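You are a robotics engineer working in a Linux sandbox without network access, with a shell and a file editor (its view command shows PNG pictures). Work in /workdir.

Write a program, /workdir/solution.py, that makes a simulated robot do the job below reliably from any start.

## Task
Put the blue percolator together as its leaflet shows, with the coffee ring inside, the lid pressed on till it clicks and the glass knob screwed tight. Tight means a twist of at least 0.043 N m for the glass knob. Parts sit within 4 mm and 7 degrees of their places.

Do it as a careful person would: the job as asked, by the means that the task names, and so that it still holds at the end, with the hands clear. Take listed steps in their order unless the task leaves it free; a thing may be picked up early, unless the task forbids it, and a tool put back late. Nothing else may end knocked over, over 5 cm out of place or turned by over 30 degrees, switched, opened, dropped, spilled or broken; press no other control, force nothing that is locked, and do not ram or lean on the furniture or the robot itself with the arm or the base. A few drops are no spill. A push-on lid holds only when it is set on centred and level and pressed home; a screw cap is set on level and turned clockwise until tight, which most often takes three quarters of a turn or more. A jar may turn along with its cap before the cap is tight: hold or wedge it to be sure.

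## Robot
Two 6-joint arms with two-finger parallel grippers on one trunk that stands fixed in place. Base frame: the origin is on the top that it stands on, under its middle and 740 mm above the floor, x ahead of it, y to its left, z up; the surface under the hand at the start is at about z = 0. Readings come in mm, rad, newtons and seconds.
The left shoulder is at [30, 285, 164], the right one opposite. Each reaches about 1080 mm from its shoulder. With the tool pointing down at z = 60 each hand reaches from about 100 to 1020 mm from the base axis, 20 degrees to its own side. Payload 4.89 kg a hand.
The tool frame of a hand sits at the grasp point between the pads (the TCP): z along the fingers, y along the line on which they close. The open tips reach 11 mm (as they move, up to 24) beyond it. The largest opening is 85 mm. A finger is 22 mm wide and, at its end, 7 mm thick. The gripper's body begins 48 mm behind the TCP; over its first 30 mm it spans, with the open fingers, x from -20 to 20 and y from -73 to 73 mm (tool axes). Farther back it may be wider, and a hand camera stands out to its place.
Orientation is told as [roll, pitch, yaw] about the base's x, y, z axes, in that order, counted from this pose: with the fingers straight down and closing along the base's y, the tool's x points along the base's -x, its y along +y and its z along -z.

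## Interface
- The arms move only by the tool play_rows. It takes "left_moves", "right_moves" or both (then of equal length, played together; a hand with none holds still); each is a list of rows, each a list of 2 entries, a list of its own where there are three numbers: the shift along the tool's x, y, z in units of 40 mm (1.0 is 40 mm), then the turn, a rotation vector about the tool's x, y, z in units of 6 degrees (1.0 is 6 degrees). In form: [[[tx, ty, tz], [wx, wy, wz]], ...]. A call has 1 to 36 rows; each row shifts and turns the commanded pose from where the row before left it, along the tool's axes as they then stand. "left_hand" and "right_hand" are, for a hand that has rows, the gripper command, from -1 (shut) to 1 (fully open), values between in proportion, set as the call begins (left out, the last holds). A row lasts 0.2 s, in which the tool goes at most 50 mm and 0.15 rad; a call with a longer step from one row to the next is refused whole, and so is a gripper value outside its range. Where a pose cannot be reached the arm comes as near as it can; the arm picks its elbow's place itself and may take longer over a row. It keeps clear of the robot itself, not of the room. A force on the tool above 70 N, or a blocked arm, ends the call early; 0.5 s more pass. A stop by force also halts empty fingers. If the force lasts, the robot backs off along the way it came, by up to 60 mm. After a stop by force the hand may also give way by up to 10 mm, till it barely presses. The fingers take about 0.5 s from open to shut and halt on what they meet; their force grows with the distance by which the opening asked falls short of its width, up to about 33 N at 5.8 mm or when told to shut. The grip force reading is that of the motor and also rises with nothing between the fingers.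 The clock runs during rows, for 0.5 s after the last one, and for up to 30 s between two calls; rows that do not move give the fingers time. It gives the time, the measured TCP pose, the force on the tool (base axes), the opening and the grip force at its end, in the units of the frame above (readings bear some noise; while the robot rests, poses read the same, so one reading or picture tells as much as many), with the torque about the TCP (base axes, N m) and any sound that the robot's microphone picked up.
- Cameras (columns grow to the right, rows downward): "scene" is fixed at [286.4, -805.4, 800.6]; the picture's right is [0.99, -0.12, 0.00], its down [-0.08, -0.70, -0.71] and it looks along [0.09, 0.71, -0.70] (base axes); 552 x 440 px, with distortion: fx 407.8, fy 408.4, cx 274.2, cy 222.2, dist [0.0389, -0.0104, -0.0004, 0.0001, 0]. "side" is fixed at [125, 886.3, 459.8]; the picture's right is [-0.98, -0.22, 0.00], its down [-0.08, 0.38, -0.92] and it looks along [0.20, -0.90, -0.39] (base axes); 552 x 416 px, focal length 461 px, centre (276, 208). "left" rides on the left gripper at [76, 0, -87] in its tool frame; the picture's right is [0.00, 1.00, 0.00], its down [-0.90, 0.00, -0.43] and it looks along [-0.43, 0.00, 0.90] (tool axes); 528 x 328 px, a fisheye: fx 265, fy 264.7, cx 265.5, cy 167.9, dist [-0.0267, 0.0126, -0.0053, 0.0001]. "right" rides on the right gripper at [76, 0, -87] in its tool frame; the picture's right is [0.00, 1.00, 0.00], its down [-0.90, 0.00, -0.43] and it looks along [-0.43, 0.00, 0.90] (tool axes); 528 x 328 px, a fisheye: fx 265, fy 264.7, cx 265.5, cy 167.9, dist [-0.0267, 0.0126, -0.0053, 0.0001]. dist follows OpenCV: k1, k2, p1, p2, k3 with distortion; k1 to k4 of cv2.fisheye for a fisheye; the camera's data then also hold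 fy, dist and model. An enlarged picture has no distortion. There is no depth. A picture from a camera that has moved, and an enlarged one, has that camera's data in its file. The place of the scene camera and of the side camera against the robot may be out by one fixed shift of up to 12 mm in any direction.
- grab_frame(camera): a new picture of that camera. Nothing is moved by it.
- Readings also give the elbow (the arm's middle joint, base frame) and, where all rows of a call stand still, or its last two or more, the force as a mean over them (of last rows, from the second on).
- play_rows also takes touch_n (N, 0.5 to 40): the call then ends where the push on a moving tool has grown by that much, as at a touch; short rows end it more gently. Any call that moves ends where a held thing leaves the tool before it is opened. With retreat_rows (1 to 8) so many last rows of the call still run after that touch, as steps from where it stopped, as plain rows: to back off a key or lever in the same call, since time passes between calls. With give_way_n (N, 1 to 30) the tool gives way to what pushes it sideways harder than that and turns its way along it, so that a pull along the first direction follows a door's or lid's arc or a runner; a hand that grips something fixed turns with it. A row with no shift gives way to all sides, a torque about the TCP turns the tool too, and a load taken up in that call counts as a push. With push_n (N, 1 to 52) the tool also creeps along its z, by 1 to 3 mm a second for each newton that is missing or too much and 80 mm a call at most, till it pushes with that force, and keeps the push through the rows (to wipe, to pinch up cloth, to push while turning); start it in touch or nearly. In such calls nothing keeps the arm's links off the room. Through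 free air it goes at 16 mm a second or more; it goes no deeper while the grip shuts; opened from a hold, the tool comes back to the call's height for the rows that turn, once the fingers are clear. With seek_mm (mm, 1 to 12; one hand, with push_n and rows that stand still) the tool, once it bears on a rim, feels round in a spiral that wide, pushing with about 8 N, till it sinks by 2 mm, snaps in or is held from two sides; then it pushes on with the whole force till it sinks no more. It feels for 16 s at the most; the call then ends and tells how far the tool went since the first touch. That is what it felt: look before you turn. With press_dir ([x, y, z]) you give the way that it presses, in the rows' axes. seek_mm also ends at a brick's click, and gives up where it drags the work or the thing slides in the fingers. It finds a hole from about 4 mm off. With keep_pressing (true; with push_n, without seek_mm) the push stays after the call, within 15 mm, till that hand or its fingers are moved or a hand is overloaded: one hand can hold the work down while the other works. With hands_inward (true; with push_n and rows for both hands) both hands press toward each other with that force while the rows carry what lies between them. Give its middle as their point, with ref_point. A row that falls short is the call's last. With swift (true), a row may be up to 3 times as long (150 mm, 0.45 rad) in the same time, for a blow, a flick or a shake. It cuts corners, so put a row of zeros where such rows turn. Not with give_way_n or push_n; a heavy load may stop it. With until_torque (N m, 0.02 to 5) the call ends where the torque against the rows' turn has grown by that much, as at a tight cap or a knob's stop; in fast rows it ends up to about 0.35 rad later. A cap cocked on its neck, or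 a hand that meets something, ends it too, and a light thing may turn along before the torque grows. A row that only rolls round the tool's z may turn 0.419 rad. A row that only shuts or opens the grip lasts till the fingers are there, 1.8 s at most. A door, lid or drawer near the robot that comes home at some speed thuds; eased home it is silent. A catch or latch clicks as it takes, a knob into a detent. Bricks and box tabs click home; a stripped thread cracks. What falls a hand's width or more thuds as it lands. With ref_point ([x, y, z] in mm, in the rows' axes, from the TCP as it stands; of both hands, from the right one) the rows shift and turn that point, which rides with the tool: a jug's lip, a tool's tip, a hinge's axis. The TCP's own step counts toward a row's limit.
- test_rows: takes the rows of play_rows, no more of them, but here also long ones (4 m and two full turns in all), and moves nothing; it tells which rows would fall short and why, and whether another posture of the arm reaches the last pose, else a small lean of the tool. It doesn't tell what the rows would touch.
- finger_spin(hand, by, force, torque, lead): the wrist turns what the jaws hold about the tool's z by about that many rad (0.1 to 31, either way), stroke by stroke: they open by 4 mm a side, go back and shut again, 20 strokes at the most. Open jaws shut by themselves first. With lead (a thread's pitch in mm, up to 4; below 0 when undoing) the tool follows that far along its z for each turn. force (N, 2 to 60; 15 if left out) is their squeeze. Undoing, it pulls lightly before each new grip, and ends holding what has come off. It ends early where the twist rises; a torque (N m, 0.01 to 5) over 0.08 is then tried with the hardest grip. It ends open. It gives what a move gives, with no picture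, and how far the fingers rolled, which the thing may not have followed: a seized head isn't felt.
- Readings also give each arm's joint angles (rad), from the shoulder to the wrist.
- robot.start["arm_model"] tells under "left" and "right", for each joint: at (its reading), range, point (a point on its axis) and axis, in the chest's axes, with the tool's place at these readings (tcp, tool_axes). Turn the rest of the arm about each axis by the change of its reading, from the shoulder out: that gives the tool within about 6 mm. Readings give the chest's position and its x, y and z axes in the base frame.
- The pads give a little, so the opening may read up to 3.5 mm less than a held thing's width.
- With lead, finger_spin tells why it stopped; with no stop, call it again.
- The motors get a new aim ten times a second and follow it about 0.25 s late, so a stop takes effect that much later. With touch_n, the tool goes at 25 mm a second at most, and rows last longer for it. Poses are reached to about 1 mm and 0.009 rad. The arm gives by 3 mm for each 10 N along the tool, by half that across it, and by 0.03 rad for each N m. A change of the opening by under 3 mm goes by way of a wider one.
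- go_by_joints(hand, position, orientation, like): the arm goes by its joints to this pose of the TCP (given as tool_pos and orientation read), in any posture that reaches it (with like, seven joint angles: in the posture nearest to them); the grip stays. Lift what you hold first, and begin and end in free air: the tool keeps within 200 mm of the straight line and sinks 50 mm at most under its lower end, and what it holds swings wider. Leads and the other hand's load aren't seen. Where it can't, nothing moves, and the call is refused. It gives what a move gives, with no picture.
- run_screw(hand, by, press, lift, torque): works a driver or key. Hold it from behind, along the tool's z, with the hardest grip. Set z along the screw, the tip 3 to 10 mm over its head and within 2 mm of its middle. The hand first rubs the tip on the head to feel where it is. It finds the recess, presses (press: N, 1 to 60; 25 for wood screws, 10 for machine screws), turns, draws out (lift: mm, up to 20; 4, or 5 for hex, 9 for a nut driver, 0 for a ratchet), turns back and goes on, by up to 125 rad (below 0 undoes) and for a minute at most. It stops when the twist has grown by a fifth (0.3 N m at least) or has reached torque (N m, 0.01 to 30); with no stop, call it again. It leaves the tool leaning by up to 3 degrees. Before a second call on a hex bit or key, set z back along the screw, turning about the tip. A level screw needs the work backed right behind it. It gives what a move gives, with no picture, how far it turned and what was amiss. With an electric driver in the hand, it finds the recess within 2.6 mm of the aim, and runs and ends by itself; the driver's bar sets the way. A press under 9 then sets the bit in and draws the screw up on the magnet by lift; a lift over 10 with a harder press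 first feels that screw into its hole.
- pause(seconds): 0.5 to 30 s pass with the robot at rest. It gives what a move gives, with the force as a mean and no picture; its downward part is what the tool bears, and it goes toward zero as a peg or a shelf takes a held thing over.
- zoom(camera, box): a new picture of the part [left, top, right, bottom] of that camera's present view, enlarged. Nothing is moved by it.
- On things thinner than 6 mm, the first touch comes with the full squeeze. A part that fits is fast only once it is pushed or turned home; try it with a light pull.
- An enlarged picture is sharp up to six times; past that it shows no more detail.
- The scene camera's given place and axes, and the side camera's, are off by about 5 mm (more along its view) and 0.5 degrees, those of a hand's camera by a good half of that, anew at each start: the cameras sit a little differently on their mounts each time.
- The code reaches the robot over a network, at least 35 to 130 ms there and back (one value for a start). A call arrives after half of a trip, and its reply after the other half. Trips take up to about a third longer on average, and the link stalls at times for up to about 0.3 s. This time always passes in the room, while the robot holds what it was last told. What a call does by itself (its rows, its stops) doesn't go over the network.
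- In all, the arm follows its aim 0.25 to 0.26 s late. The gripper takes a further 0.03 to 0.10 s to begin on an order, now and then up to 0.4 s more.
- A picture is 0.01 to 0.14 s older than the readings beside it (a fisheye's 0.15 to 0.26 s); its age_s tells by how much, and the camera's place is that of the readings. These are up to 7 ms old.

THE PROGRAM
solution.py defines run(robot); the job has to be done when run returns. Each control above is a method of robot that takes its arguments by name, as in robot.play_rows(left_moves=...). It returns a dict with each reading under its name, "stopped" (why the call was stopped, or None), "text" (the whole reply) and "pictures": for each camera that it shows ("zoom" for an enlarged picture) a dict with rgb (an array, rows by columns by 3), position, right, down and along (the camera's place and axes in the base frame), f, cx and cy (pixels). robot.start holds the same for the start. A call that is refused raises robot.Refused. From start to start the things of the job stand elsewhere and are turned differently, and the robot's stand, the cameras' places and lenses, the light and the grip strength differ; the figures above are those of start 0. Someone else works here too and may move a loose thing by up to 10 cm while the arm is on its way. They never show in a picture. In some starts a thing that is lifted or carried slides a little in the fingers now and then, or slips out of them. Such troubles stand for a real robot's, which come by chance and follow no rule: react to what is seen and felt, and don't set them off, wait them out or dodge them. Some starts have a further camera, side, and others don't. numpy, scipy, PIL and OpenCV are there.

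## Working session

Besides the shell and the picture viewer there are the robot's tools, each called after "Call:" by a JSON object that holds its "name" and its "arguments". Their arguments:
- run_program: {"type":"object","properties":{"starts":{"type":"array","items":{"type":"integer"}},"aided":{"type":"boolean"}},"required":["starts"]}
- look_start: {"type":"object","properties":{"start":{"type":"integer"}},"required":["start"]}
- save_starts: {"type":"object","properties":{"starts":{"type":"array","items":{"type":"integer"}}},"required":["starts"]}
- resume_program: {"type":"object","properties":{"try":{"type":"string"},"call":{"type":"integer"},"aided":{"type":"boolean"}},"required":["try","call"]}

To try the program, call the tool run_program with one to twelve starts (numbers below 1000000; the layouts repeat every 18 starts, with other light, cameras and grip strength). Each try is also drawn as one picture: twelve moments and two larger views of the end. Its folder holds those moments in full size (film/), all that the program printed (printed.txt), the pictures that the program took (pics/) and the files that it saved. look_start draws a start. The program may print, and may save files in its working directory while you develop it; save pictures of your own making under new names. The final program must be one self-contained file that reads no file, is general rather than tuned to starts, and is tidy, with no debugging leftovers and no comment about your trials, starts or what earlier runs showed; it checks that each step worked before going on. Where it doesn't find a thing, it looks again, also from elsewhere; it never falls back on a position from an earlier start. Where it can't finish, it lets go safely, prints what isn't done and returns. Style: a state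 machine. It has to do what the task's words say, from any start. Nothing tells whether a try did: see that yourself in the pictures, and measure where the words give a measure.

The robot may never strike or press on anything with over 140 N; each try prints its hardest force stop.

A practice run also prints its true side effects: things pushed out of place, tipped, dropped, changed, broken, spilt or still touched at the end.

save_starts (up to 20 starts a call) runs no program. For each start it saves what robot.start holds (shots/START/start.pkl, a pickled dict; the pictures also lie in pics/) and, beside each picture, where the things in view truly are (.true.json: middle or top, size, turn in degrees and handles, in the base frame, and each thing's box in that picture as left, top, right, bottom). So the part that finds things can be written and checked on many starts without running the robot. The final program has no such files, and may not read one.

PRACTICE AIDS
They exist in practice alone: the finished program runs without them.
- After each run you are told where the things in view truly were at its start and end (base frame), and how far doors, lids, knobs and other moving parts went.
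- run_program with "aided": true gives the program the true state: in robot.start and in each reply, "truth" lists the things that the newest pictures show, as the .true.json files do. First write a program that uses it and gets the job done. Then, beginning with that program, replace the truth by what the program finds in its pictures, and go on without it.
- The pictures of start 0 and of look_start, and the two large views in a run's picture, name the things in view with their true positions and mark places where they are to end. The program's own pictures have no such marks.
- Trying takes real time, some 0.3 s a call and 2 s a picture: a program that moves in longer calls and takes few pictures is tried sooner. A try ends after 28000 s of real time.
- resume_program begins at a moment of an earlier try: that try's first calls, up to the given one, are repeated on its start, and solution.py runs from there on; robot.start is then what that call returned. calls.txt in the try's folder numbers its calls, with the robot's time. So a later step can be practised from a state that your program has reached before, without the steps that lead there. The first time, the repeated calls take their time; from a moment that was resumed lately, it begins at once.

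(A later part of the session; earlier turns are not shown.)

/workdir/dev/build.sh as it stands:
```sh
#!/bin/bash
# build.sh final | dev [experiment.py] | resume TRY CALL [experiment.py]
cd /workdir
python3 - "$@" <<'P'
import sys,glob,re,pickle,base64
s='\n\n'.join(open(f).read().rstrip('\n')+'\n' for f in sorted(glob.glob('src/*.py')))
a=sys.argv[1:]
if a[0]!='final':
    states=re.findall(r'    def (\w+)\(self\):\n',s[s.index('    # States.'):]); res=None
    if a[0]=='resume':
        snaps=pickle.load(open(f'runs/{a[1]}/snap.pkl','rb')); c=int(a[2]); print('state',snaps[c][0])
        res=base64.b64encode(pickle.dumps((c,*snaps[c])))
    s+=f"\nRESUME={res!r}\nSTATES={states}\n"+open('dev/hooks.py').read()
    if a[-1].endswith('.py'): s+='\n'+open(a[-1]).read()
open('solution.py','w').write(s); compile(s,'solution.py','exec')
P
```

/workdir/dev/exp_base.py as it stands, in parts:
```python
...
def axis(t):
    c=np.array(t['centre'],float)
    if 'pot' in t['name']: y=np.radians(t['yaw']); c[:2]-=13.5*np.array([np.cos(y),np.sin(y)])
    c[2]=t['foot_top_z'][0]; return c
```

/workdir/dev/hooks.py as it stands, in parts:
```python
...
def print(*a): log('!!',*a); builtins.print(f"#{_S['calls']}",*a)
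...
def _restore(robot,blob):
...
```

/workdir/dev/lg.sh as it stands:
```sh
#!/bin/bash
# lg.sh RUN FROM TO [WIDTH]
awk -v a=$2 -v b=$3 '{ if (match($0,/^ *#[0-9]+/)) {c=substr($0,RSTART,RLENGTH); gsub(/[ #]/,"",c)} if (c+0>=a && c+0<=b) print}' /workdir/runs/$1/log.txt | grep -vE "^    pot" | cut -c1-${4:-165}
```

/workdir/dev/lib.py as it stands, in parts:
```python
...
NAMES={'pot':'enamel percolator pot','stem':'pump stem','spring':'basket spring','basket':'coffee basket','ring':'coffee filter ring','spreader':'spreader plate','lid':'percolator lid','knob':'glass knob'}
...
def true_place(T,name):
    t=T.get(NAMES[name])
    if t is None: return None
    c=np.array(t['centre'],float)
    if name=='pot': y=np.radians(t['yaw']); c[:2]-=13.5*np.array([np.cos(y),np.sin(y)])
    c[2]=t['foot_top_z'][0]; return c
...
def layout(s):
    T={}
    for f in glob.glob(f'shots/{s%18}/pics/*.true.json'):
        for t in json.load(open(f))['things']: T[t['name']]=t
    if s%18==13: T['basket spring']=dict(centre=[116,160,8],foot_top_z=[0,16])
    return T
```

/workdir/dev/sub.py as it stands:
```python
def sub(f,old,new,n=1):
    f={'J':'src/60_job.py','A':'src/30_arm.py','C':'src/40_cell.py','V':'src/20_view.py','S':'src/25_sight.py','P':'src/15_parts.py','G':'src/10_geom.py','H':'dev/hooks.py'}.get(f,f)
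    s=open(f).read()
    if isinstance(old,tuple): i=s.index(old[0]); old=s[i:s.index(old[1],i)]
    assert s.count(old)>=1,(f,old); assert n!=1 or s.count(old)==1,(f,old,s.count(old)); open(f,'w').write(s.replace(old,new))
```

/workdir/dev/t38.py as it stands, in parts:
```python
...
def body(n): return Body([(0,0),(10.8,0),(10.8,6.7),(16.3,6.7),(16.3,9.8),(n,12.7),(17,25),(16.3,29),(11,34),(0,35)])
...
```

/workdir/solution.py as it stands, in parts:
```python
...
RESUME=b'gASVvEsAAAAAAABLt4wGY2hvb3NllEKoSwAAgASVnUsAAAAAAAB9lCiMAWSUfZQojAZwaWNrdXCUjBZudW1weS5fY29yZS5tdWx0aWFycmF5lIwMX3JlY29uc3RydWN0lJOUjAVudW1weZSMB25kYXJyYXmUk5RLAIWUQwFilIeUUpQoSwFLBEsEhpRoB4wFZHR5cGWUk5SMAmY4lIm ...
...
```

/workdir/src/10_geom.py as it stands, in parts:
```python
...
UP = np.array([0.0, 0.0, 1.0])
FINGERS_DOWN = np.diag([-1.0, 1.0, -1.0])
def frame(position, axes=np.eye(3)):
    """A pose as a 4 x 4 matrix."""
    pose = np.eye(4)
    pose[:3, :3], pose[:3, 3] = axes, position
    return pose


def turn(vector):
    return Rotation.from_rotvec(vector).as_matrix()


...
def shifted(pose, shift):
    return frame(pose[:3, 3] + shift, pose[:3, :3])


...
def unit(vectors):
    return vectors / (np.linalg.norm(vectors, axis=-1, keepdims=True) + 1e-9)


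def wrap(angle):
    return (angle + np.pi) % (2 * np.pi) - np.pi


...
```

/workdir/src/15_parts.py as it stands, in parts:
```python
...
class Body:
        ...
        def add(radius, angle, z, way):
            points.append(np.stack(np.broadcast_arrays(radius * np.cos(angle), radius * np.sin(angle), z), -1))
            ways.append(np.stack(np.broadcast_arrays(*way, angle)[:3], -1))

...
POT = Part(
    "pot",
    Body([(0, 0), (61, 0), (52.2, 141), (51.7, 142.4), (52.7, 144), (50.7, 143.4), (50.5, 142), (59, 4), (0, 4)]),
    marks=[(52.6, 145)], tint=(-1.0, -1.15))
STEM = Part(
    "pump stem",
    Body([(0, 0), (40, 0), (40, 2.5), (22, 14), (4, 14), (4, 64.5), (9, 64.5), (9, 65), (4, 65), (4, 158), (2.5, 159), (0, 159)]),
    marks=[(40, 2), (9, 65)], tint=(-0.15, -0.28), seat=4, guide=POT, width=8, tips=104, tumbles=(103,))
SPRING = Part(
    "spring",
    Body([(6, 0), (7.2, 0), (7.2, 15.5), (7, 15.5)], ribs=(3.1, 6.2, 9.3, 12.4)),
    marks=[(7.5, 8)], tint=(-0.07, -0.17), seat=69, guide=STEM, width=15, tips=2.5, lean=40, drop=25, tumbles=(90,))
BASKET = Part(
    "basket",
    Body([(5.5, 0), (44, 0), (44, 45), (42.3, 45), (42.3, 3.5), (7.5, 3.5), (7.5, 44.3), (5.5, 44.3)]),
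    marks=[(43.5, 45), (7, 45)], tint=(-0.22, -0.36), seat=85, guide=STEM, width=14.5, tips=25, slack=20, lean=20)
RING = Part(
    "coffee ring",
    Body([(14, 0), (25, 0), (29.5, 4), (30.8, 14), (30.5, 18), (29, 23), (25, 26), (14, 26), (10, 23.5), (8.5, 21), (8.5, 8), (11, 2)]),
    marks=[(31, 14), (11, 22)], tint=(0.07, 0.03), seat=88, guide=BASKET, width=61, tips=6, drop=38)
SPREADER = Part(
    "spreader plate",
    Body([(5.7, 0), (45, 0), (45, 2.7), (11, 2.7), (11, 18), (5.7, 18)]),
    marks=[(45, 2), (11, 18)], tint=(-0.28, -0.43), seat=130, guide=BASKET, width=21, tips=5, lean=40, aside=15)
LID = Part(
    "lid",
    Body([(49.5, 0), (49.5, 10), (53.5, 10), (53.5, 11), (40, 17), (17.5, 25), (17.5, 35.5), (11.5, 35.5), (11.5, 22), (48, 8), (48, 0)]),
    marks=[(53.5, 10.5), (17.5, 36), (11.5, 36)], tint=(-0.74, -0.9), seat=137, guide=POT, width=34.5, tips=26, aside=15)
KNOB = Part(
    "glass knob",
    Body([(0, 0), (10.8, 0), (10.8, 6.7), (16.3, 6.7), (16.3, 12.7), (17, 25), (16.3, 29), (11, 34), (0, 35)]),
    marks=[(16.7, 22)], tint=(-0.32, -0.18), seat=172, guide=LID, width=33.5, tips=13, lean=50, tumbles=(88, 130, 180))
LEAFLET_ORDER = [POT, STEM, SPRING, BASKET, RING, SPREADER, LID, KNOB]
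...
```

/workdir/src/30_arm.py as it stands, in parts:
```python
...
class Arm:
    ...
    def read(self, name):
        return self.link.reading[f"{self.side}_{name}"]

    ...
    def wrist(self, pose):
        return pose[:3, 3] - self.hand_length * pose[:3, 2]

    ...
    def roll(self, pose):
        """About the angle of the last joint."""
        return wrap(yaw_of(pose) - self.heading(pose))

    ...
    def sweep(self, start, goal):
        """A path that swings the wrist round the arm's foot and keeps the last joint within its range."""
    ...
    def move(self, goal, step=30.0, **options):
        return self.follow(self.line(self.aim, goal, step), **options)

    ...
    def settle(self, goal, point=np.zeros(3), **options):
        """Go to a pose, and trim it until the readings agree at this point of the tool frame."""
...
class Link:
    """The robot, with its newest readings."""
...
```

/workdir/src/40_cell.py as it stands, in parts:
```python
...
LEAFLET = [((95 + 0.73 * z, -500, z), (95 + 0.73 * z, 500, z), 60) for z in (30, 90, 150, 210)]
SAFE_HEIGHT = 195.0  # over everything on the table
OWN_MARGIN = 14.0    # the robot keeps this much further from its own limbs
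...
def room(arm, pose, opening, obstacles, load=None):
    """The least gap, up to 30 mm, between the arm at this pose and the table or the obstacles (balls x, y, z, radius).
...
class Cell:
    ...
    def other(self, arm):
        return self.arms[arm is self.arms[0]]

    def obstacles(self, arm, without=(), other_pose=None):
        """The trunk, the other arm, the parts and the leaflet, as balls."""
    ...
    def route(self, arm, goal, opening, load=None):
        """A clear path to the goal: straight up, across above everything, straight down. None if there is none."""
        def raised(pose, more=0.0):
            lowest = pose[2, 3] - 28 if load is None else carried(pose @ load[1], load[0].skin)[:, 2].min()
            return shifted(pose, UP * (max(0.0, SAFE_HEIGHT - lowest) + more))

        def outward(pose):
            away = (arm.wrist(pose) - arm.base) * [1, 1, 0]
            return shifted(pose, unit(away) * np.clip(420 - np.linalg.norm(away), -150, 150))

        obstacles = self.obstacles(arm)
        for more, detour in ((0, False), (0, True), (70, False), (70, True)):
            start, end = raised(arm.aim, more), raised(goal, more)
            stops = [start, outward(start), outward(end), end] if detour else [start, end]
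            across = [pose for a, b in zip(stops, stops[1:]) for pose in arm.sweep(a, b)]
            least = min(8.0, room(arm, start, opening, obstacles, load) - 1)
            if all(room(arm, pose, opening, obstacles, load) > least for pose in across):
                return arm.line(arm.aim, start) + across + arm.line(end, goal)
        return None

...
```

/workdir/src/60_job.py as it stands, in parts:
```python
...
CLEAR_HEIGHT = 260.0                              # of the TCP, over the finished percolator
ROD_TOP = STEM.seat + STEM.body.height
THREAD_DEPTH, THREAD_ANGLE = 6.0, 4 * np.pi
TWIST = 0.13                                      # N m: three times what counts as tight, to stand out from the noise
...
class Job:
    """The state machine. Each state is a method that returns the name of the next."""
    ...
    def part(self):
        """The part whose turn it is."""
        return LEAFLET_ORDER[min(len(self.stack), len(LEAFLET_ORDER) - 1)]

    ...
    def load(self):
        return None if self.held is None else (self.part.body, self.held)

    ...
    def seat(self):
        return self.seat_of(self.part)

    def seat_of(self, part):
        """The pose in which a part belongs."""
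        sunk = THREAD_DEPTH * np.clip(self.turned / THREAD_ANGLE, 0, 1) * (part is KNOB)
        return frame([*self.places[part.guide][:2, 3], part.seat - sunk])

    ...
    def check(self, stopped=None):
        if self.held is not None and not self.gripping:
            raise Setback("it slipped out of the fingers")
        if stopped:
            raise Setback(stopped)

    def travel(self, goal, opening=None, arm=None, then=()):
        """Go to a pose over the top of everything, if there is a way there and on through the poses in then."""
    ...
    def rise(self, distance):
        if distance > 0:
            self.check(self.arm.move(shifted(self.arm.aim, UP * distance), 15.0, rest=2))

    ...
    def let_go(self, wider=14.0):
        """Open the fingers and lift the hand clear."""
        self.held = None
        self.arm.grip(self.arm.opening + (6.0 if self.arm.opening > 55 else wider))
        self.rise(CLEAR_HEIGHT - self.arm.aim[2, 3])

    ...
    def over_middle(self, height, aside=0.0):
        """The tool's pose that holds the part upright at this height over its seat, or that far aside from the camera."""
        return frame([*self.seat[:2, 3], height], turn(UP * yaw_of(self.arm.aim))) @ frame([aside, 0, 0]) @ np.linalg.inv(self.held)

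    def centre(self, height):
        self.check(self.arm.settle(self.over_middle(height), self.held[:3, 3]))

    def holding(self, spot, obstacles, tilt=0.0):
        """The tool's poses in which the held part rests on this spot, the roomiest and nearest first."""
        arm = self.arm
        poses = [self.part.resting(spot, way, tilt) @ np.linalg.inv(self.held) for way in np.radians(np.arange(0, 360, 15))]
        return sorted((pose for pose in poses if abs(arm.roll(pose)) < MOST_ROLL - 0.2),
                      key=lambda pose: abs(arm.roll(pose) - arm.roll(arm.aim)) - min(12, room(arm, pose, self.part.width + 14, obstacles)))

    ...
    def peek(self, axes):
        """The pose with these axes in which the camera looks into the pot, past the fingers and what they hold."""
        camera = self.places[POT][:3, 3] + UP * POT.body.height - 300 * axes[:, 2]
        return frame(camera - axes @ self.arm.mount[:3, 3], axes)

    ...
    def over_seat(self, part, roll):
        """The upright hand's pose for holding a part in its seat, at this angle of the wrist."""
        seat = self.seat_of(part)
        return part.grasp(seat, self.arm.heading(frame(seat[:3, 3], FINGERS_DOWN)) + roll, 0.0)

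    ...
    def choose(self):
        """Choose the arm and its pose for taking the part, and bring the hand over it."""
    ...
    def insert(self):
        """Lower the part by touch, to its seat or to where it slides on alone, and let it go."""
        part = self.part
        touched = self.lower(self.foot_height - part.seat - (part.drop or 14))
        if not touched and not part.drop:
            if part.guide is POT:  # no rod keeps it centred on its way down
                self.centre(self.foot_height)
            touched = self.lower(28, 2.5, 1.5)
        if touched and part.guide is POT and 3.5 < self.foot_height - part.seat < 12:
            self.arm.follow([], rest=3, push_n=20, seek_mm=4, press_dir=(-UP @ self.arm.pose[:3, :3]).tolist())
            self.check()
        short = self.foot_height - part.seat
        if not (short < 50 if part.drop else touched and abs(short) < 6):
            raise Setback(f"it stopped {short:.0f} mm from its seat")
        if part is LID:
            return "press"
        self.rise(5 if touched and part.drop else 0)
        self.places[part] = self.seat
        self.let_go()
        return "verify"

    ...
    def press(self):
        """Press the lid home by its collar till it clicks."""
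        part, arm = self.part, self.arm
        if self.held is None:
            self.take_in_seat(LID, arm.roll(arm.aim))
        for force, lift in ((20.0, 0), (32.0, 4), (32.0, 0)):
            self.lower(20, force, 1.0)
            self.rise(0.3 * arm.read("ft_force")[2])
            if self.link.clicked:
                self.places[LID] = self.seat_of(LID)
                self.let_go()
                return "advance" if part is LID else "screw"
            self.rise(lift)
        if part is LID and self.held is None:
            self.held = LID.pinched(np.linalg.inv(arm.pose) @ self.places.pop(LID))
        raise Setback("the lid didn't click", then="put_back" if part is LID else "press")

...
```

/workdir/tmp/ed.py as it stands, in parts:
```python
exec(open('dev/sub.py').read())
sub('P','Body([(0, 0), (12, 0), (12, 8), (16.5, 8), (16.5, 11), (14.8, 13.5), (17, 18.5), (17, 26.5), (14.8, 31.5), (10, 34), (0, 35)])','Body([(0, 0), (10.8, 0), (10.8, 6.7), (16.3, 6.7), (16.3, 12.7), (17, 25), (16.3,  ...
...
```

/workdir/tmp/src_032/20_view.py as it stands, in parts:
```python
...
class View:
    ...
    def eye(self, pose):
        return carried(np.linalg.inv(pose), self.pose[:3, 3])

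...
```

View /workdir/start0/pics/000_scene.png

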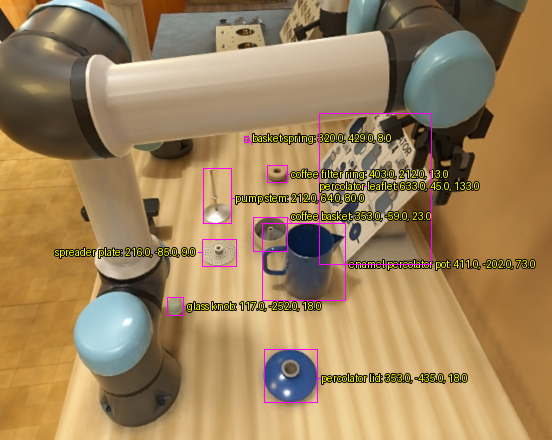

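```bash
cd /workdir && python3 -c "
import json,glob
d=json.load(open(glob.glob('shots/0/pics/*scene.true.json')[0]))
print(d.keys())
for t in d['things']: print(t)
" | cut -c1-420; dev/lg.sh 040_start78 165 205 | cut -c1-170; dev/lg.sh 040_start72 335 400 | cut -c1-250
```

```text
dict_keys(['time_s', 'things'])
{'name': 'enamel percolator pot', 'centre': [411.0, -202.0, 73.0], 'size': [188.0, 122.0, 145.0], 'yaw': -178.0, 'tilt': 0, 'foot_top_z': [0.0, 145.0], 'box': [262, 223, 345, 300]}
{'name': 'pump stem', 'centre': [212.0, 64.0, 80.0], 'size': [80.0, 80.0, 159.0], 'yaw': 154.0, 'tilt': 0, 'foot_top_z': [0.0, 159.0], 'box': [203, 168, 231, 223]}
{'name': 'basket spring', 'centre': [320.0, 429.0, 8.0], 'size': [15.0, 15.0, 16.0], 'yaw': 142.0, 'tilt': 0, 'foot_top_z': [0.0, 16.0], 'box': [244, 136, 248, 142]}
{'name': 'coffee basket', 'centre': [353.0, -59.0, 23.0], 'size': [88.0, 88.0, 45.0], 'yaw': -22.0, 'tilt': 0, 'foot_top_z': [0.0, 45.0], 'box': [253, 217, 287, 251]}
{'name': 'coffee filter ring', 'centre': [403.0, 212.0, 13.0], 'size': [62.0, 62.0, 26.0], 'yaw': -110.0, 'tilt': 0, 'foot_top_z': [0.0, 26.0], 'box': [267, 165, 287, 182]}
{'name': 'spreader plate', 'centre': [216.0, -85.0, 9.0], 'size': [90.0, 90.0, 18.0], 'yaw': 114.0, 'tilt': 0, 'foot_top_z': [0.0, 18.0], 'box': [202, 239, 236, 266]}
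{'name': 'percolator lid', 'centre': [353.0, -435.0, 18.0], 'size': [107.0, 107.0, 36.0], 'yaw': -64.0, 'tilt': 0, 'foot_top_z': [0.0, 36.0], 'box': [264, 349, 317, 402]}
{'name': 'glass knob', 'centre': [117.0, -252.0, 18.0], 'size': [34.0, 34.0, 35.0], 'yaw': -83.0, 'tilt': 0, 'foot_top_z': [0.0, 35.0], 'box': [167, 297, 183, 315]}
{'name': 'percolator leaflet', 'centre': [633.0, 45.0, 133.0], 'size': [420.0, 193.0, 265.0], 'yaw': -92.0, 'tilt': 0, 'foot_top_z': [0.0, 265.0], 'box': [319, 113, 431, 264]}
   #165 fit spreader plate q=0.72 moved=[0.5, 0.2, 0.0] tilt=0.0 err=[-0.1, -0.4, 0.0] true tilt 0
#167 t=272 grasp spreader plate
   #168 p=[179.0, 96.7, 30.2] F=[0.4, 0.6, -1.2] Tz=0.02 w=45.2 None 
#172 t=278 carry spreader plate
   #175 fit pot q=0.86 moved=[-1.5, -1.5, 0.0] tilt=0.0 err=[-1.3, -0.6, 0.0] true tilt 0
   #175 fit basket q=0.85 moved=[0.2, 0.1, 0.0] tilt=0.0 err=[-0.7, 0.3, 0.0] true tilt 0
#175 t=283 align spreader plate
   #177 fit spreader plate in hand q=0.71 moved=[-0.6, 0.2, -0.2] tilt=0.3 err=[-0.4, -0.3, 0.4] true tilt 0
   #178 fit pot q=0.67 moved=[0.4, -0.2, 0.0] tilt=0.0 err=[-0.9, -0.8, 0.0] true tilt 0
#184 t=292 insert spreader plate
   #185 p=[182.8, -132.4, 190.0] F=[-0.1, 0.2, -0.4] Tz=-0.01 w=20.4 row 4 (left hand): TOUCH 
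!! spreader plate, insert: it stopped 31 mm from its seat
#185 t=293 recover spreader plate
#186 t=295 carry spreader plate
   #189 fit pot q=0.86 moved=[0.1, -0.4, 0.0] tilt=0.0 err=[-1.2, -1.0, 0.0] true tilt 0
   #189 fit basket q=0.85 moved=[-1.2, 0.9, 0.0] tilt=0.0 err=[-0.8, -0.1, 0.0] true tilt 0
#189 t=298 align spreader plate
   #191 fit spreader plate in hand q=0.70 moved=[-0.2, -0.1, -0.2] tilt=0.4 err=[-1.3, 0.3, 0.0] true tilt 0
   #192 fit pot q=0.68 moved=[0.1, 0.1, 0.0] tilt=0.0 err=[-1.1, -0.8, 0.0] true tilt 0
#193 t=303 insert spreader plate
   #194 p=[184.9, -132.6, 175.5] F=[-1.7, 0.2, -1.0] Tz=-0.01 w=20.4 None 
   #195 p=[183.1, -133.4, 159.2] F=[0.4, 0.0, 0.5] Tz=-0.01 w=20.4 row 13 (left hand): TOUCH 
#197 t=311 verify spreader plate
   #199 fit spreader plate q=0.84 moved=[-0.1, -0.1, 0.0] tilt=0.0 err=[-0.9, -0.2, 0.0] true tilt 0
#199 t=313 advance spreader plate
#199 t=313 choose lid
#202 t=323 calibrate lid
   #205 fit pot q=0.55 moved=[1.4, -2.4, 0.0] tilt=0.0 err=[0.2, -3.3, 0.0] true tilt 0
#337 t=584 find glass knob
   #338 fit glass knob q=0.75 moved=[2.3, 1.9, 0.0] tilt=0.0 err=[-0.7, -0.1, 0.0] true tilt 0
#338 t=584 approach glass knob
   #340 p=[115.5, -249.3, 73.6] F=[-0.9, -0.1, 0.2] Tz=0.0 w=57.0 None 
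   #341 fit glass knob q=0.82 moved=[-0.4, -0.5, 0.0] tilt=0.0 err=[-1.2, -0.6, 0.0] true tilt 0
#343 t=596 grasp glass knob
   #344 p=[115.2, -250.5, 36.4] F=[-0.1, 0.2, 0.1] Tz=-0.01 w=57.0 None 
#347 t=602 carry glass knob
!! glass knob, carry: no way to the pot
#347 t=602 recover glass knob
#348 t=607 put_back glass knob
   #351 p=[114.2, -249.2, 36.6] F=[0.1, 0.2, 0.5] Tz=-0.03 w=33.8 row 7 (left hand): TOUCH 
#353 t=618 choose glass knob
    left lean 0 roll -0.5
#355 t=621 find glass knob
   #356 any glass knob {0: 0.7, 88: 0.29, 130: 0.24, 180: 0.36} -> ([114.6, -251.1, 17.5], 0, -75) true [115.0, -251.0, 18.0] 0 -84.0
#356 t=621 approach glass knob
   #358 p=[113.6, -252.5, 72.6] F=[0.7, 0.9, 0.1] Tz=-0.02 w=57.3 None 
   #359 fit glass knob q=0.70 moved=[-0.9, -0.2, 0.0] tilt=0.0 err=[-1.3, -0.3, 0.0] true tilt 0
#361 t=640 grasp glass knob
   #362 p=[114.1, -251.2, 36.6] F=[0.4, 0.1, 0.1] Tz=0.04 w=57.3 None 
#365 t=646 carry glass knob
!! glass knob, carry: no way to the pot
#365 t=646 recover glass knob
#366 t=650 put_back glass knob
   test_rows: left hand would fall short: row 6, 7, 8, 9, 10, 11 (row 6: the arm would meet the other arm; short by 12.0 mm and 0.0 ra
!! glass knob, put_back: the arm fell short
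#369 t=655 recover glass knob
#370 t=657 carry glass knob
   #373 fit lid q=0.81 moved=[-1.9, 1.0, 0.0] tilt=0.0 err=[-0.5, 0.9, 0.0] true tilt 0
#373 t=666 align glass knob
   #375 fit glass knob in hand q=0.75 moved=[-0.6, 0.2, -0.1] tilt=0.2 err=[-0.2, 0.4, 0.5] true tilt 0
   #376 fit lid q=0.82 moved=[0.0, -0.1, 0.0] tilt=0.0 err=[-0.5, 0.8, 0.0] true tilt 0
#381 t=674 insert glass knob
   #382 p=[426.0, -201.2, 209.2] F=[-0.1, -0.1, -0.8] Tz=0.02 w=33.5 row 7 (left hand): TOUCH 
#384 t=680 verify glass knob
   #386 fit glass knob q=0.73 moved=[0.2, 0.6, 0.0] tilt=0.0 err=[-0.3, 1.4, 0.0] true tilt 0
#386 t=681 screw glass knob
   #389 fit lid q=0.73 moved=[-0.3, 0.1, 0.0] tilt=0.0 err=[-0.8, 1.0, 0.0] true tilt 0
   #392 p=[425.4, -201.7, 208.7] F=[0.0, 0.1, 0.4] Tz=0.0 w=57.1 None 
```

```bash
cd /workdir && cat > dev/snap.py <<'P'
import os,sys,re
os.chdir('/workdir')
import glob
_s='\n\n'.join(open(f).read() for f in sorted(glob.glob('src/*.py')))
STATES=[]; RESUME=None
exec(compile(_s,'all','exec')); exec(open('dev/hooks.py').read())
class _R:
    start={}
    class Refused(Exception): pass
    def test_rows(self,**k): return dict(text='ok')
def job(run,call):
    st,blob=pickle.load(open(f'runs/{run}/snap.pkl','rb'))[call]; return _restore(_R(),blob)
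P
cat > dev/t43.py <<'P'
from snap import *
j=job('040_start72',347); arm=j.arm; cell=j.cell; part=j.part
print(arm.side,arm.aim[:3,3],cell.other(arm).aim[:3,3])
ob=cell.obstacles(arm,[STEM,SPRING,RING,SPREADER,LID])
poses=j.holding(j.seat[:3,3],ob); print(len(poses))
for pose in poses:
    pk=j.peek(pose[:3,:3]); r=room(arm,pk,part.width,ob,j.load)
    print(round(arm.roll(pose),1),round(room(arm,pose,48,ob)),round(r),pk[:3,3].round(),r>10 and cell.route(arm,pk,34,j.load) is not None)
ob=cell.obstacles(arm)
print([round(room(arm,shifted(arm.aim,UP*z),34,ob,j.load)) for z in range(0,300,30)])
pk=j.peek(poses[0][:3,:3]); a=shifted(arm.aim,UP*170)
print([round(room(arm,p,34,ob,j.load)) for p in arm.sweep(a,pk)])
P
cd dev && python3 t43.py
```

```text
#0 left [ 115.16110458 -250.07523927   62.57563225] [ 358.98060393 -818.64006677  400.        ]
#0 19
#0 0.1 30 30 [ 455. -230.  366.] False
#0 -0.2 30 30 [ 447. -237.  366.] False
#0 0.3 30 30 [ 461. -222.  366.] False
#0 -0.5 30 30 [ 437. -240.  366.] False
#0 0.6 30 30 [ 465. -213.  366.] False
#0 -0.8 30 30 [ 427. -242.  366.] False
#0 0.9 30 30 [ 467. -203.  366.] False
#0 -1.0 30 30 [ 417. -240.  366.] False
#0 1.2 30 30 [ 466. -192.  366.] False
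#0 -1.3 30 30 [ 407. -236.  366.] False
#0 1.4 30 30 [ 462. -183.  366.] False
#0 -1.6 30 30 [ 399. -230.  366.] False
#0 1.7 30 30 [ 456. -174.  366.] False
#0 -1.8 30 30 [ 393. -222.  366.] False
#0 2.0 30 30 [ 447. -168.  366.] False
#0 -2.1 30 30 [ 389. -212.  366.] False
#0 2.2 30 30 [ 438. -164.  366.] False
#0 -2.3 30 30 [ 388. -202.  366.] False
#0 2.5 30 30 [ 428. -163.  366.] False
#0 [23, 24, 30, 30, 30, 30, 30, 30, 30, 29]
#0 [16, 4, 6, 13, 16, 29, 30, 30, 30, 30, 30]
```

```bash
cd /workdir && python3 - <<'P'
exec(open('dev/sub.py').read())
sub('C',('        def outward(pose):','            across = ['),'''        def at_ease(pose):
            away = (arm.wrist(pose) - arm.base) * [1, 1, 0]
            return shifted(pose, unit(away) * np.clip(420 - np.linalg.norm(away), -150, 150))

        def in_the_open(pose):
            way = (OPEN_SPOT - arm.wrist(pose)) * [1, 1, 0]
            return shifted(pose, unit(way) * min(150, np.linalg.norm(way)))

        obstacles = self.obstacles(arm)
        for more, detour in product((0, 70), (None, at_ease, in_the_open)):
            start, end = raised(arm.aim, more), raised(goal, more)
            stops = [start, detour(start), detour(end), end] if detour else [start, end]
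''')
sub('C','''SAFE_HEIGHT = 195.0  #''','''OPEN_SPOT = np.array([350.0, 0.0, 0.0])
SAFE_HEIGHT = 195.0  #''')
P
cd dev && python3 t43.py | head -8
cat > t44.py <<'P'
# planner stress: every part moved at random by up to 10 cm; can it be reached, carried, and the hand get on to the next?
from snap import *
import json,sys
from lib import layout,true_place,NAMES
import lib
rng=np.random.default_rng(int(sys.argv[1])); moved=float(sys.argv[2])
KEYS=dict(zip(LEAFLET_ORDER,NAMES))
for s in range(18):
    r=_R(); r.start=pickle.load(open(f'shots/{s}/start.pkl','rb')); T=layout(s)
    j=Job(r); cell=j.cell
    for p,n in KEYS.items(): j.places[p]=frame(true_place(T,n),turn(UP*np.radians(T[NAMES[n]]['yaw'] if n=='pot' else 0)))
    def follow(arm):
        def f(path,opening=None,**k):
            if path: arm.aim=path[-1]
            if opening: j.link.reading[arm.side+'_gripper_width']=opening
        return f
    for a in cell.arms: a.follow=follow(a); a.calibrated=True; a.aim=frame([430,a.sign*286,400],FINGERS_DOWN)
    Job.check=lambda *a:None
    out=[]
    for p in LEAFLET_ORDER[1:]:
        for _ in range(50 if moved else 0):
            w=shifted(j.places[p],turn(UP*rng.uniform(0,6.3))@[rng.uniform(60,100),0,0])
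            if 30<w[0,3]<T['percolator leaflet']['centre'][0]-110-p.body.radius and all(np.linalg.norm(w[:2,3]-o[:2,3])>p.body.radius+q.body.radius+45 for q,o in j.places.items() if q is not p) and all(np.linalg.norm(w[:2,3]-a.base[:2])>150+p.body.radius for a in cell.arms) and np.linalg.norm(w[:2,3])>90+p.body.radius: j.places[p]=w; break
        at=j.places[p][:2,3].round()
        n=Job.choose(j); arm=j.arm
        if n!='find': out.append(f'{KEYS[p]} {at} NO GRASP')
        else:
            arm.aim=shifted(j.pickup,UP*25); j.held=np.linalg.inv(j.pickup)@j.places.pop(p); j.link.reading[arm.side+'_gripper_width']=p.width
            ob=cell.obstacles(arm,[STEM,SPRING,RING,SPREADER,LID])
            poses=[pose for pose in j.holding(j.seat[:3,3]+UP*p.drop,ob) if room(arm,j.peek(pose[:3,:3]),p.width,ob,j.load)>10]
            for k,pose in enumerate(poses[:8]):
                if j.travel(j.peek(pose[:3,:3])): 
                    g=room(arm,pose,p.width+14,ob)
                    if k or g<5: out.append(f'{KEYS[p]} {at} {arm.side} try {k} gap {g:.0f}')
                    break
            else: out.append(f'{KEYS[p]} {at} {arm.side} NO WAY {len(poses)}'); pose=j.over_seat(p,0)
            arm.aim=frame([*pose[:2,3],260],pose[:3,:3])
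        j.held=None; j.places[p]=j.seat; j.stack.append(p)
    builtins.print(s,'; '.join(out),flush=True)
P
(python3 t44.py 0 0 > ../tmp/a0.txt 2>&1 & python3 t44.py 1 1 > ../tmp/a1.txt 2>&1; wait); cat ../tmp/a0.txt ../tmp/a1.txt
```

```text
#0 left [ 115.16110458 -250.07523927   62.57563225] [ 358.98060393 -818.64006677  400.        ]
#0 19
#0 0.1 30 30 [ 455. -230.  366.] True
#0 -0.2 30 30 [ 447. -237.  366.] True
#0 0.3 30 30 [ 461. -222.  366.] True
#0 -0.5 30 30 [ 437. -240.  366.] True
#0 0.6 30 30 [ 465. -213.  366.] True
#0 -0.8 30 30 [ 427. -242.  366.] True
Traceback (most recent call last):
  File "/workdir/dev/t44.py", line 9, in <module>
    r=_R(); r.start=pickle.load(open(f'shots/{s}/start.pkl','rb')); T=layout(s)
      ^^
NameError: name '_R' is not defined
Traceback (most recent call last):
  File "/workdir/dev/t44.py", line 9, in <module>
    r=_R(); r.start=pickle.load(open(f'shots/{s}/start.pkl','rb')); T=layout(s)
      ^^
NameError: name '_R' is not defined
```

```bash
cd /workdir/dev && sed -i 's/^from lib import layout,true_place,NAMES/from snap import _R\nfrom lib import layout,true_place,NAMES/' t44.py && (timeout 550 python3 t44.py 0 0 > ../tmp/a0.txt 2>&1 & timeout 550 python3 t44.py 1 1 > ../tmp/a1.txt 2>&1; wait); cat ../tmp/a0.txt ../tmp/a1.txt
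```

```text
0 spring [320. 429.] left try 0 gap 2; ring [403. 212.] left try 0 gap 1
1 spring [188. 131.] left try 0 gap 3; ring [147. 244.] left try 0 gap 1
2 spring [201. 181.] left try 0 gap 3; ring [382. 151.] left try 0 gap 0
3 spring [244.  89.] right try 0 gap 1; ring [ 72. 216.] right try 0 gap 1
4 spring [394. 253.] left try 0 gap 2; ring [343.  79.] left try 0 gap 1
5 spring [159. -14.] left try 0 gap 3; ring [231. 250.] left try 0 gap 1
6 spring [195. 199.] left try 0 gap 2; ring [356. 279.] left try 0 gap 0
7 spring [312.   0.] left try 0 gap 2; ring [279.  83.] right try 0 gap 0
8 spring [424. 221.] left try 0 gap 2; ring [266. 299.] left try 0 gap 1
9 spring [188. 276.] left try 0 gap 1; ring [346. 221.] left try 0 gap 0
10 spring [322. -33.] left try 0 gap 2; ring [313. 298.] left try 0 gap 1
11 spring [298. 441.] left try 0 gap 1; ring [353. 564.] left try 0 gap 1
12 spring [452. 189.] left try 0 gap 2; ring [311. 397.] left try 0 gap 1
13 spring [116. 160.] left try 0 gap 2; ring [251. 372.] left try 0 gap 1
14 spring [250. 199.] left try 0 gap 3; ring [508. 337.] left try 0 gap 1
15 spring [283. 339.] left try 0 gap 1; ring [390. 288.] left try 0 gap 1
16 spring [256. 343.] left try 0 gap 1; ring [321. -29.] left try 0 gap 1
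17 spring [248. 207.] left try 0 gap 2; ring [342. 186.] left try 0 gap 0
0 spring [290. 500.] left try 0 gap 1; ring [377. 286.] left try 0 gap 1
1 spring [124. 124.] left try 0 gap 3; ring [ 74. 180.] right try 0 gap 1
2 spring [165.  97.] left try 0 gap 3; ring [405. 210.] left try 0 gap 1
3 spring [192. 140.] left try 0 gap 2; ring [130. 154.] left try 0 gap 0
4 spring [355. 185.] left try 0 gap 2; ring [333.   5.] left try 0 gap 1
5 spring [188.  56.] left try 0 gap 3; ring [170. 187.] left try 0 gap 1
6 spring [272. 163.] left try 0 gap 2; ring [299. 216.] left try 0 gap 0
7 spring [389. -15.] left try 0 gap 2; ring [217. 137.] left try 0 gap 1
8 spring [481. 247.] left try 0 gap 2; ring [291. 233.] left try 0 gap 1
9 spring [209. 365.] left try 0 gap 1; ring [382. 292.] left try 0 gap 0
10 spring [260.  43.] left try 0 gap 2; ring [338. 373.] left try 0 gap 1
11 spring [252. 400.] left try 0 gap 1; ring [276. 608.] left try 0 gap 0
12 spring [499. 140.] left try 0 gap 2; ring [364. 460.] left try 0 gap 1
13 spring [ 92. 256.] right try 0 gap 2; ring [325. 311.] left try 0 gap 1
14 spring [219. 274.] left try 0 gap 1; ring [454. 365.] left try 0 gap 1
15 spring [233. 392.] left try 0 gap 1; ring [363. 211.] left try 0 gap 1
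16 spring [332. 295.] left try 0 gap 3; ring [349.  27.] left try 0 gap 1
17 spring [253. 268.] left try 0 gap 1; ring [352. 252.] left try 0 gap 0
```

```bash
cd /workdir && python3 - <<'P'
exec(open('dev/sub.py').read())
sub('J','''    def centre(self, height):
        self.check(self.arm.settle(self.over_middle(height), self.held[:3, 3]))
''','''    def centre(self, height, play=0.0):
        """Hold the part at this height over its seat, or by up to play nearer to the pot's axis."""
        inward = limited((self.places[POT] - self.seat)[:3, 3] * [1, 1, 0], play)
        self.check(self.arm.settle(shifted(self.over_middle(height), inward), self.held[:3, 3]))
''')
sub('J','''            if part.guide is POT:  # no rod keeps it centred on its way down
                self.centre(self.foot_height)
''','''            self.centre(self.foot_height, ROD_PLAY)
''')
sub('J','''ROD_TOP = STEM.seat + STEM.body.height
''','''ROD_PLAY = 1.2                                    # how far a part on the stem's rod can shift aside
''')
sub('G','''def wrap(angle):''','''def limited(vector, length):
    return unit(vector) * min(length, np.linalg.norm(vector))


def wrap(angle):''')
sub('C','''            away = (arm.wrist(pose) - arm.base) * [1, 1, 0]
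            return shifted(pose, unit(away) * np.clip(420 - np.linalg.norm(away), -150, 150))
''','''            away = (arm.wrist(pose) - arm.base) * [1, 1, 0]
            return shifted(pose, limited(420 * unit(away) - away, 150))
''')
sub('C','''            way = (OPEN_SPOT - arm.wrist(pose)) * [1, 1, 0]
            return shifted(pose, unit(way) * min(150, np.linalg.norm(way)))
''','''            return shifted(pose, limited((OPEN_SPOT - arm.wrist(pose)) * [1, 1, 0], 150))
''')
P
grep -n "ROD_TOP" src/*.py dev/hooks.py; cd dev; sed -i 's/if k or g<5:/if k or g<(5 if not p.drop else -1):/' t44.py; (timeout 570 bash -c 'for k in 2 3 4; do python3 t44.py $k 1; done' > ../tmp/a0.txt 2>&1 & timeout 570 bash -c 'for k in 5 6 7; do python3 t44.py $k 1; done' > ../tmp/a1.txt 2>&1; wait); cat ../tmp/a0.txt ../tmp/a1.txt | awk 'NF>1'; wc -l ../tmp/a?.txt
```

```text
8 stem [ 34. 208.] NO GRASP
 54 ../tmp/a0.txt
 54 ../tmp/a1.txt
108 total
```

```bash
cd /workdir && python3 - <<'P'
exec(open('dev/sub.py').read())
sub('J','''        for force, lift in ((20.0, 0), (32.0, 4), (32.0, 0)):
            self.lower(20, force, 1.0)
            self.rise(0.3 * arm.read("ft_force")[2])
            if self.link.clicked:
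                self.places[LID] = self.seat_of(LID)
                self.let_go()
                return "advance" if part is LID else "screw"
            self.rise(lift)
''','''        for attempt, force in enumerate((20.0, 32.0, 32.0)):
            self.lower(20, force, 1.0)
            self.rise(0.3 * arm.read("ft_force")[2])
            if attempt and not self.link.clicked:  # if it resists a light pull, the click went unheard
                self.link.clicked = arm.move(shifted(arm.aim, UP * 5), 1.0, touch_n=3.0) is not None
            if self.link.clicked:
                self.places[LID] = self.seat_of(LID)
                self.let_go()
                return "advance" if part is LID else "screw"
''')
P
cat > dev/e_paths.py <<'P'
_once=set()
def once(k):
    if k in _once: return False
    _once.add(k); print('>>',k); return True
_om=Job.over_middle; _lo=Job.lower; _st=Job.stroke; _lc=Link.call
def over_middle(j,h,aside=0.0): return shifted(_om(j,h,aside),np.array([3.0,2.5,0])*bool(_S.get('off')))
Job.over_middle=over_middle
def lower(j,d,force=4.0,step=5.0): return _lo(j,d,5.0 if _S.get('weak') and force>10 else force,step)
Job.lower=lower
def stroke(j,rolls):
    r=_st(j,rolls); return r or (_S.get('bind') and _S['state']=='screw')
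Job.stroke=stroke
def call(l,name,**a):
    c=l.clicked; r=_lc(l,name,**a)
    if _S.get('deaf'): l.clicked=c
    return r
Link.call=call
def fool(j,v):
    for p in j.percolator: j.places[p]=shifted(j.places[p],np.array(v,float))
def before(j,state):
    p=j.part
    if state in('verify','recover'): _S['off']=_S['weak']=0
    if state=='align' and p is STEM and once('stem off centre'): _S['off']=1
    if state=='carry' and p is BASKET and once('pot moved before carry'): fool(j,[50,-60,0])
    if state=='align' and p is SPREADER and once('pot moved before align'): fool(j,[40,70,0])
    if state=='press' and p is LID:
        if once('weak press'): _S['weak']=1
        elif once('deaf'): _S['deaf']=1
    if state=='advance': _S['deaf']=0
    if state=='choose' and p is KNOB and once('uncalibrated'):
        for a in j.cell.arms: a.calibrated=False; a.correction=np.eye(4)
    if state=='screw' and once('binds'): _S['bind']=1
    if state=='unscrew': _S['bind']=0
P
dev/build.sh dev dev/e_paths.py
```

```text
(no output)
```

Call:
{"name": "run_program", "arguments": {"starts": [71,72,73,78], "aided": true}}

```text
start 71: the program ran to its end; ended at 925 s after 566 calls; force stops 0; side effects: none; picture: runs/042_start71/film.png
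truly, at the start (base frame, mm): enamel percolator pot middle [281.0, 29.0, 73.0], turned 84.0 degrees; pump stem middle [122.0, 61.0, 80.0], turned -63.0 degrees; basket spring middle [248.0, 207.0, 8.0], turned -19.0 degrees; coffee basket middle [229.0, 365.0, 23.0], turned -71.0 degrees; coffee filter ring middle [342.0, 186.0, 13.0], turned 88.0 degrees; spreader plate middle [159.0, -265.0, 9.0], turned 65.0 degrees; percolator lid middle [326.0, -240.0, 18.0], turned 67.0 degrees; glass knob middle [157.0, -58.0, 18.0], turned -152.0 degrees; percolator leaflet middle [579.0, 88.0, 133.0], turned -92.0 degrees
truly, at the end (base frame, mm): enamel percolator pot middle [281.0, 29.0, 73.0], turned 82.0 degrees; pump stem middle [278.0, 16.0, 84.0], turned -50.0 degrees; basket spring middle [278.0, 16.0, 77.0], turned -106.0 degrees; coffee basket middle [278.0, 16.0, 107.0], turned -148.0 degrees; coffee filter ring middle [278.0, 16.0, 101.0], turned 25.0 degrees; spreader plate middle [278.0, 16.0, 139.0], turned 108.0 degrees; percolator lid middle [279.0, 15.0, 155.0], turned 110.0 degrees; glass knob middle [279.0, 15.0, 184.0], turned -111.0 degrees; percolator leaflet middle [579.0, 88.0, 133.0], turned -92.0 degrees; red knob middle [305.0, 810.0, 14.0], turned -40.0 degrees; burner cap middle [390.0, 810.0, 8.0], turned -90.0 degrees; small grate middle [390.0, 940.0, 21.0], turned -88.0 degrees; small grate middle [220.0, 940.0, 21.0], turned -92.0 degrees
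#63 >> stem off centre
#82 pump stem, insert: it stopped -17 mm from its seat
#148 >> pot moved before carry
#236 >> pot moved before align
#239 spreader plate, align: the pot isn't where it was
#245 spreader plate, carry: the pot isn't where it was
#314 >> weak press
#322 lid, press: the lid didn't click
#350 >> deaf
#357 >> uncalibrated
#406 >> binds
#468 glass knob, unscrew: it didn't go tight on its thread
sounds snap calls 566 pics 103 real 1477

start 72: the program ran to its end; ended at 1158 s after 658 calls; force stops 0; side effects: none; picture: runs/042_start72/film.png
truly, at the start (base frame, mm): enamel percolator pot middle [411.0, -202.0, 73.0], turned -178.0 degrees; pump stem middle [212.0, 64.0, 80.0], turned 154.0 degrees; basket spring middle [320.0, 429.0, 8.0], turned 142.0 degrees; coffee basket middle [353.0, -59.0, 23.0], turned -22.0 degrees; coffee filter ring middle [403.0, 212.0, 13.0], turned -110.0 degrees; spreader plate middle [216.0, -85.0, 9.0], turned 114.0 degrees; percolator lid middle [353.0, -435.0, 18.0], turned -64.0 degrees; glass knob middle [117.0, -252.0, 18.0], turned -83.0 degrees; percolator leaflet middle [633.0, 45.0, 133.0], turned -92.0 degrees
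truly, at the end (base frame, mm): enamel percolator pot middle [410.0, -197.0, 73.0], turned 175.0 degrees; pump stem middle [424.0, -198.0, 84.0], turned -163.0 degrees; basket spring middle [424.0, -199.0, 77.0], turned 138.0 degrees; coffee basket middle [424.0, -199.0, 107.0], turned 93.0 degrees; coffee filter ring middle [425.0, -199.0, 101.0], turned -106.0 degrees; spreader plate middle [424.0, -198.0, 139.0], turned 160.0 degrees; percolator lid middle [424.0, -198.0, 155.0], turned -34.0 degrees; glass knob middle [424.0, -198.0, 184.0], turned -56.0 degrees; short log middle [308.0, -850.0, 10.0], turned -91.0 degrees; percolator leaflet middle [633.0, 45.0, 133.0], turned -92.0 degrees; short log middle [252.0, -850.0, 10.0], turned -89.0 degrees; short log middle [196.0, -850.0, 10.0], turned -92.0 degrees; long log middle [308.0, -1000.0, 10.0], turned -91.0 degrees; long log middle [252.0, -1000.0, 10.0], turned -89.0 degrees; short log middle [140.0, -850.0, 10.0], turned -88.0 degrees
#60 >> stem off centre
#78 pump stem, verify: it sits off centre
#208 >> pot moved before carry
#275 >> pot moved before align
#278 spreader plate, align: the pot isn't where it was
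#283 spreader plate, carry: the pot isn't where it was
#352 >> weak press
#360 lid, press: the lid didn't click
#395 >> deaf
#402 >> uncalibrated
#459 >> binds
#523 glass knob, unscrew: it didn't go tight on its thread
sounds snap calls 658 pics 115 real 1755

start 73: the program ran to its end; ended at 807 s after 520 calls; force stops 0; side effects: none; picture: runs/042_start73/film.png
truly, at the start (base frame, mm): enamel percolator pot middle [376.0, 129.0, 73.0], turned 113.0 degrees; pump stem middle [250.0, 395.0, 80.0], turned -64.0 degrees; basket spring middle [188.0, 131.0, 8.0], turned 122.0 degrees; coffee basket middle [493.0, 464.0, 23.0], turned 51.0 degrees; coffee filter ring middle [147.0, 244.0, 13.0], turned 51.0 degrees; spreader plate middle [143.0, -244.0, 9.0], turned -98.0 degrees; percolator lid middle [414.0, -300.0, 18.0], turned -23.0 degrees; glass knob middle [325.0, -66.0, 18.0], turned 165.0 degrees; percolator leaflet middle [640.0, 120.0, 133.0], turned -93.0 degrees
truly, at the end (base frame, mm): enamel percolator pot middle [376.0, 130.0, 73.0], turned 112.0 degrees; pump stem middle [380.0, 117.0, 84.0], turned -96.0 degrees; coffee basket middle [381.0, 116.0, 107.0], turned -23.0 degrees; coffee filter ring middle [381.0, 116.0, 101.0], turned 54.0 degrees; spreader plate middle [380.0, 117.0, 139.0], turned -53.0 degrees; percolator lid middle [381.0, 117.0, 155.0], turned 27.0 degrees; glass knob middle [325.0, -66.0, 18.0], turned 165.0 degrees; percolator leaflet middle [640.0, 120.0, 133.0], turned -93.0 degrees
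#49 pump stem, approach: it isn't where it was
#71 >> stem off centre
#130 basket, grasp: it slipped out of the fingers
#170 basket, grasp: it slipped out of the fingers
#208 >> pot moved before carry
#212 basket, carry: the pot isn't where it was
#216 basket, carry: the pot isn't where it was
#267 coffee ring, grasp: the arm fell short
#322 >> pot moved before align
#325 spreader plate, align: the pot isn't where it was
#394 >> weak press
#401 lid, press: the lid didn't click
#435 >> deaf
#442 >> uncalibrated
#447 glass knob, calibrate: the pot isn't where it was
#454 glass knob, calibrate: the pot isn't where it was
#461 glass knob, calibrate: the pot isn't where it was
#468 glass knob, calibrate: the pot isn't where it was
#475 glass knob, calibrate: the pot isn't where it was
#482 glass knob, calibrate: the pot isn't where it was
#489 glass knob, calibrate: the pot isn't where it was
#496 glass knob, calibrate: the pot isn't where it was
#503 glass knob, calibrate: the pot isn't where it was
#510 glass knob, calibrate: the pot isn't where it was
#517 glass knob, calibrate: the pot isn't where it was
#517 Not done: glass knob. The glass knob: the pot isn't where it was.
sounds snap calls 520 pics 129 real 1185

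start 78: the program ran to its end; ended at 1065 s after 655 calls; force stops 0; side effects: none; picture: runs/042_start78/film.png
truly, at the start (base frame, mm): enamel percolator pot middle [200.0, -130.0, 73.0], turned 6.0 degrees; pump stem middle [323.0, 170.0, 80.0], turned -87.0 degrees; basket spring middle [195.0, 199.0, 8.0], turned 25.0 degrees; coffee basket middle [450.0, 130.0, 23.0], turned -162.0 degrees; coffee filter ring middle [356.0, 279.0, 13.0], turned -170.0 degrees; spreader plate middle [179.0, 98.0, 9.0], turned 65.0 degrees; percolator lid middle [455.0, -248.0, 18.0], turned -53.0 degrees; glass knob middle [325.0, 38.0, 18.0], turned -65.0 degrees; percolator leaflet middle [649.0, 75.0, 133.0], turned -90.0 degrees
truly, at the end (base frame, mm): enamel percolator pot middle [204.0, -129.0, 73.0], turned -13.0 degrees; pump stem middle [190.0, -127.0, 84.0], turned -134.0 degrees; coffee basket middle [191.0, -126.0, 107.0], turned 154.0 degrees; coffee filter ring middle [191.0, -127.0, 101.0], turned 131.0 degrees; spreader plate middle [191.0, -126.0, 139.0], turned 49.0 degrees; percolator lid middle [191.0, -126.0, 155.0], turned -37.0 degrees; glass knob middle [191.0, -126.0, 184.0], turned -28.0 degrees; small grate middle [440.0, 990.0, 21.0], turned -88.0 degrees
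#58 >> stem off centre
#124 >> pot moved before carry
#128 basket, carry: the pot isn't where it was
#132 basket, carry: the pot isn't where it was
#157 basket, carry: the pot isn't where it was
#161 basket, carry: the pot isn't where it was
#189 basket, carry: the pot isn't where it was
#193 basket, carry: the pot isn't where it was
#214 basket, carry: the pot isn't where it was
#218 basket, carry: the pot isn't where it was
#297 >> pot moved before align
#300 spreader plate, align: the pot isn't where it was
#378 >> weak press
#386 lid, press: the lid didn't click
#423 >> deaf
#430 >> uncalibrated
#480 >> binds
#546 glass knob, unscrew: it didn't go tight on its thread
sounds snap calls 655 pics 120 real 1732
```

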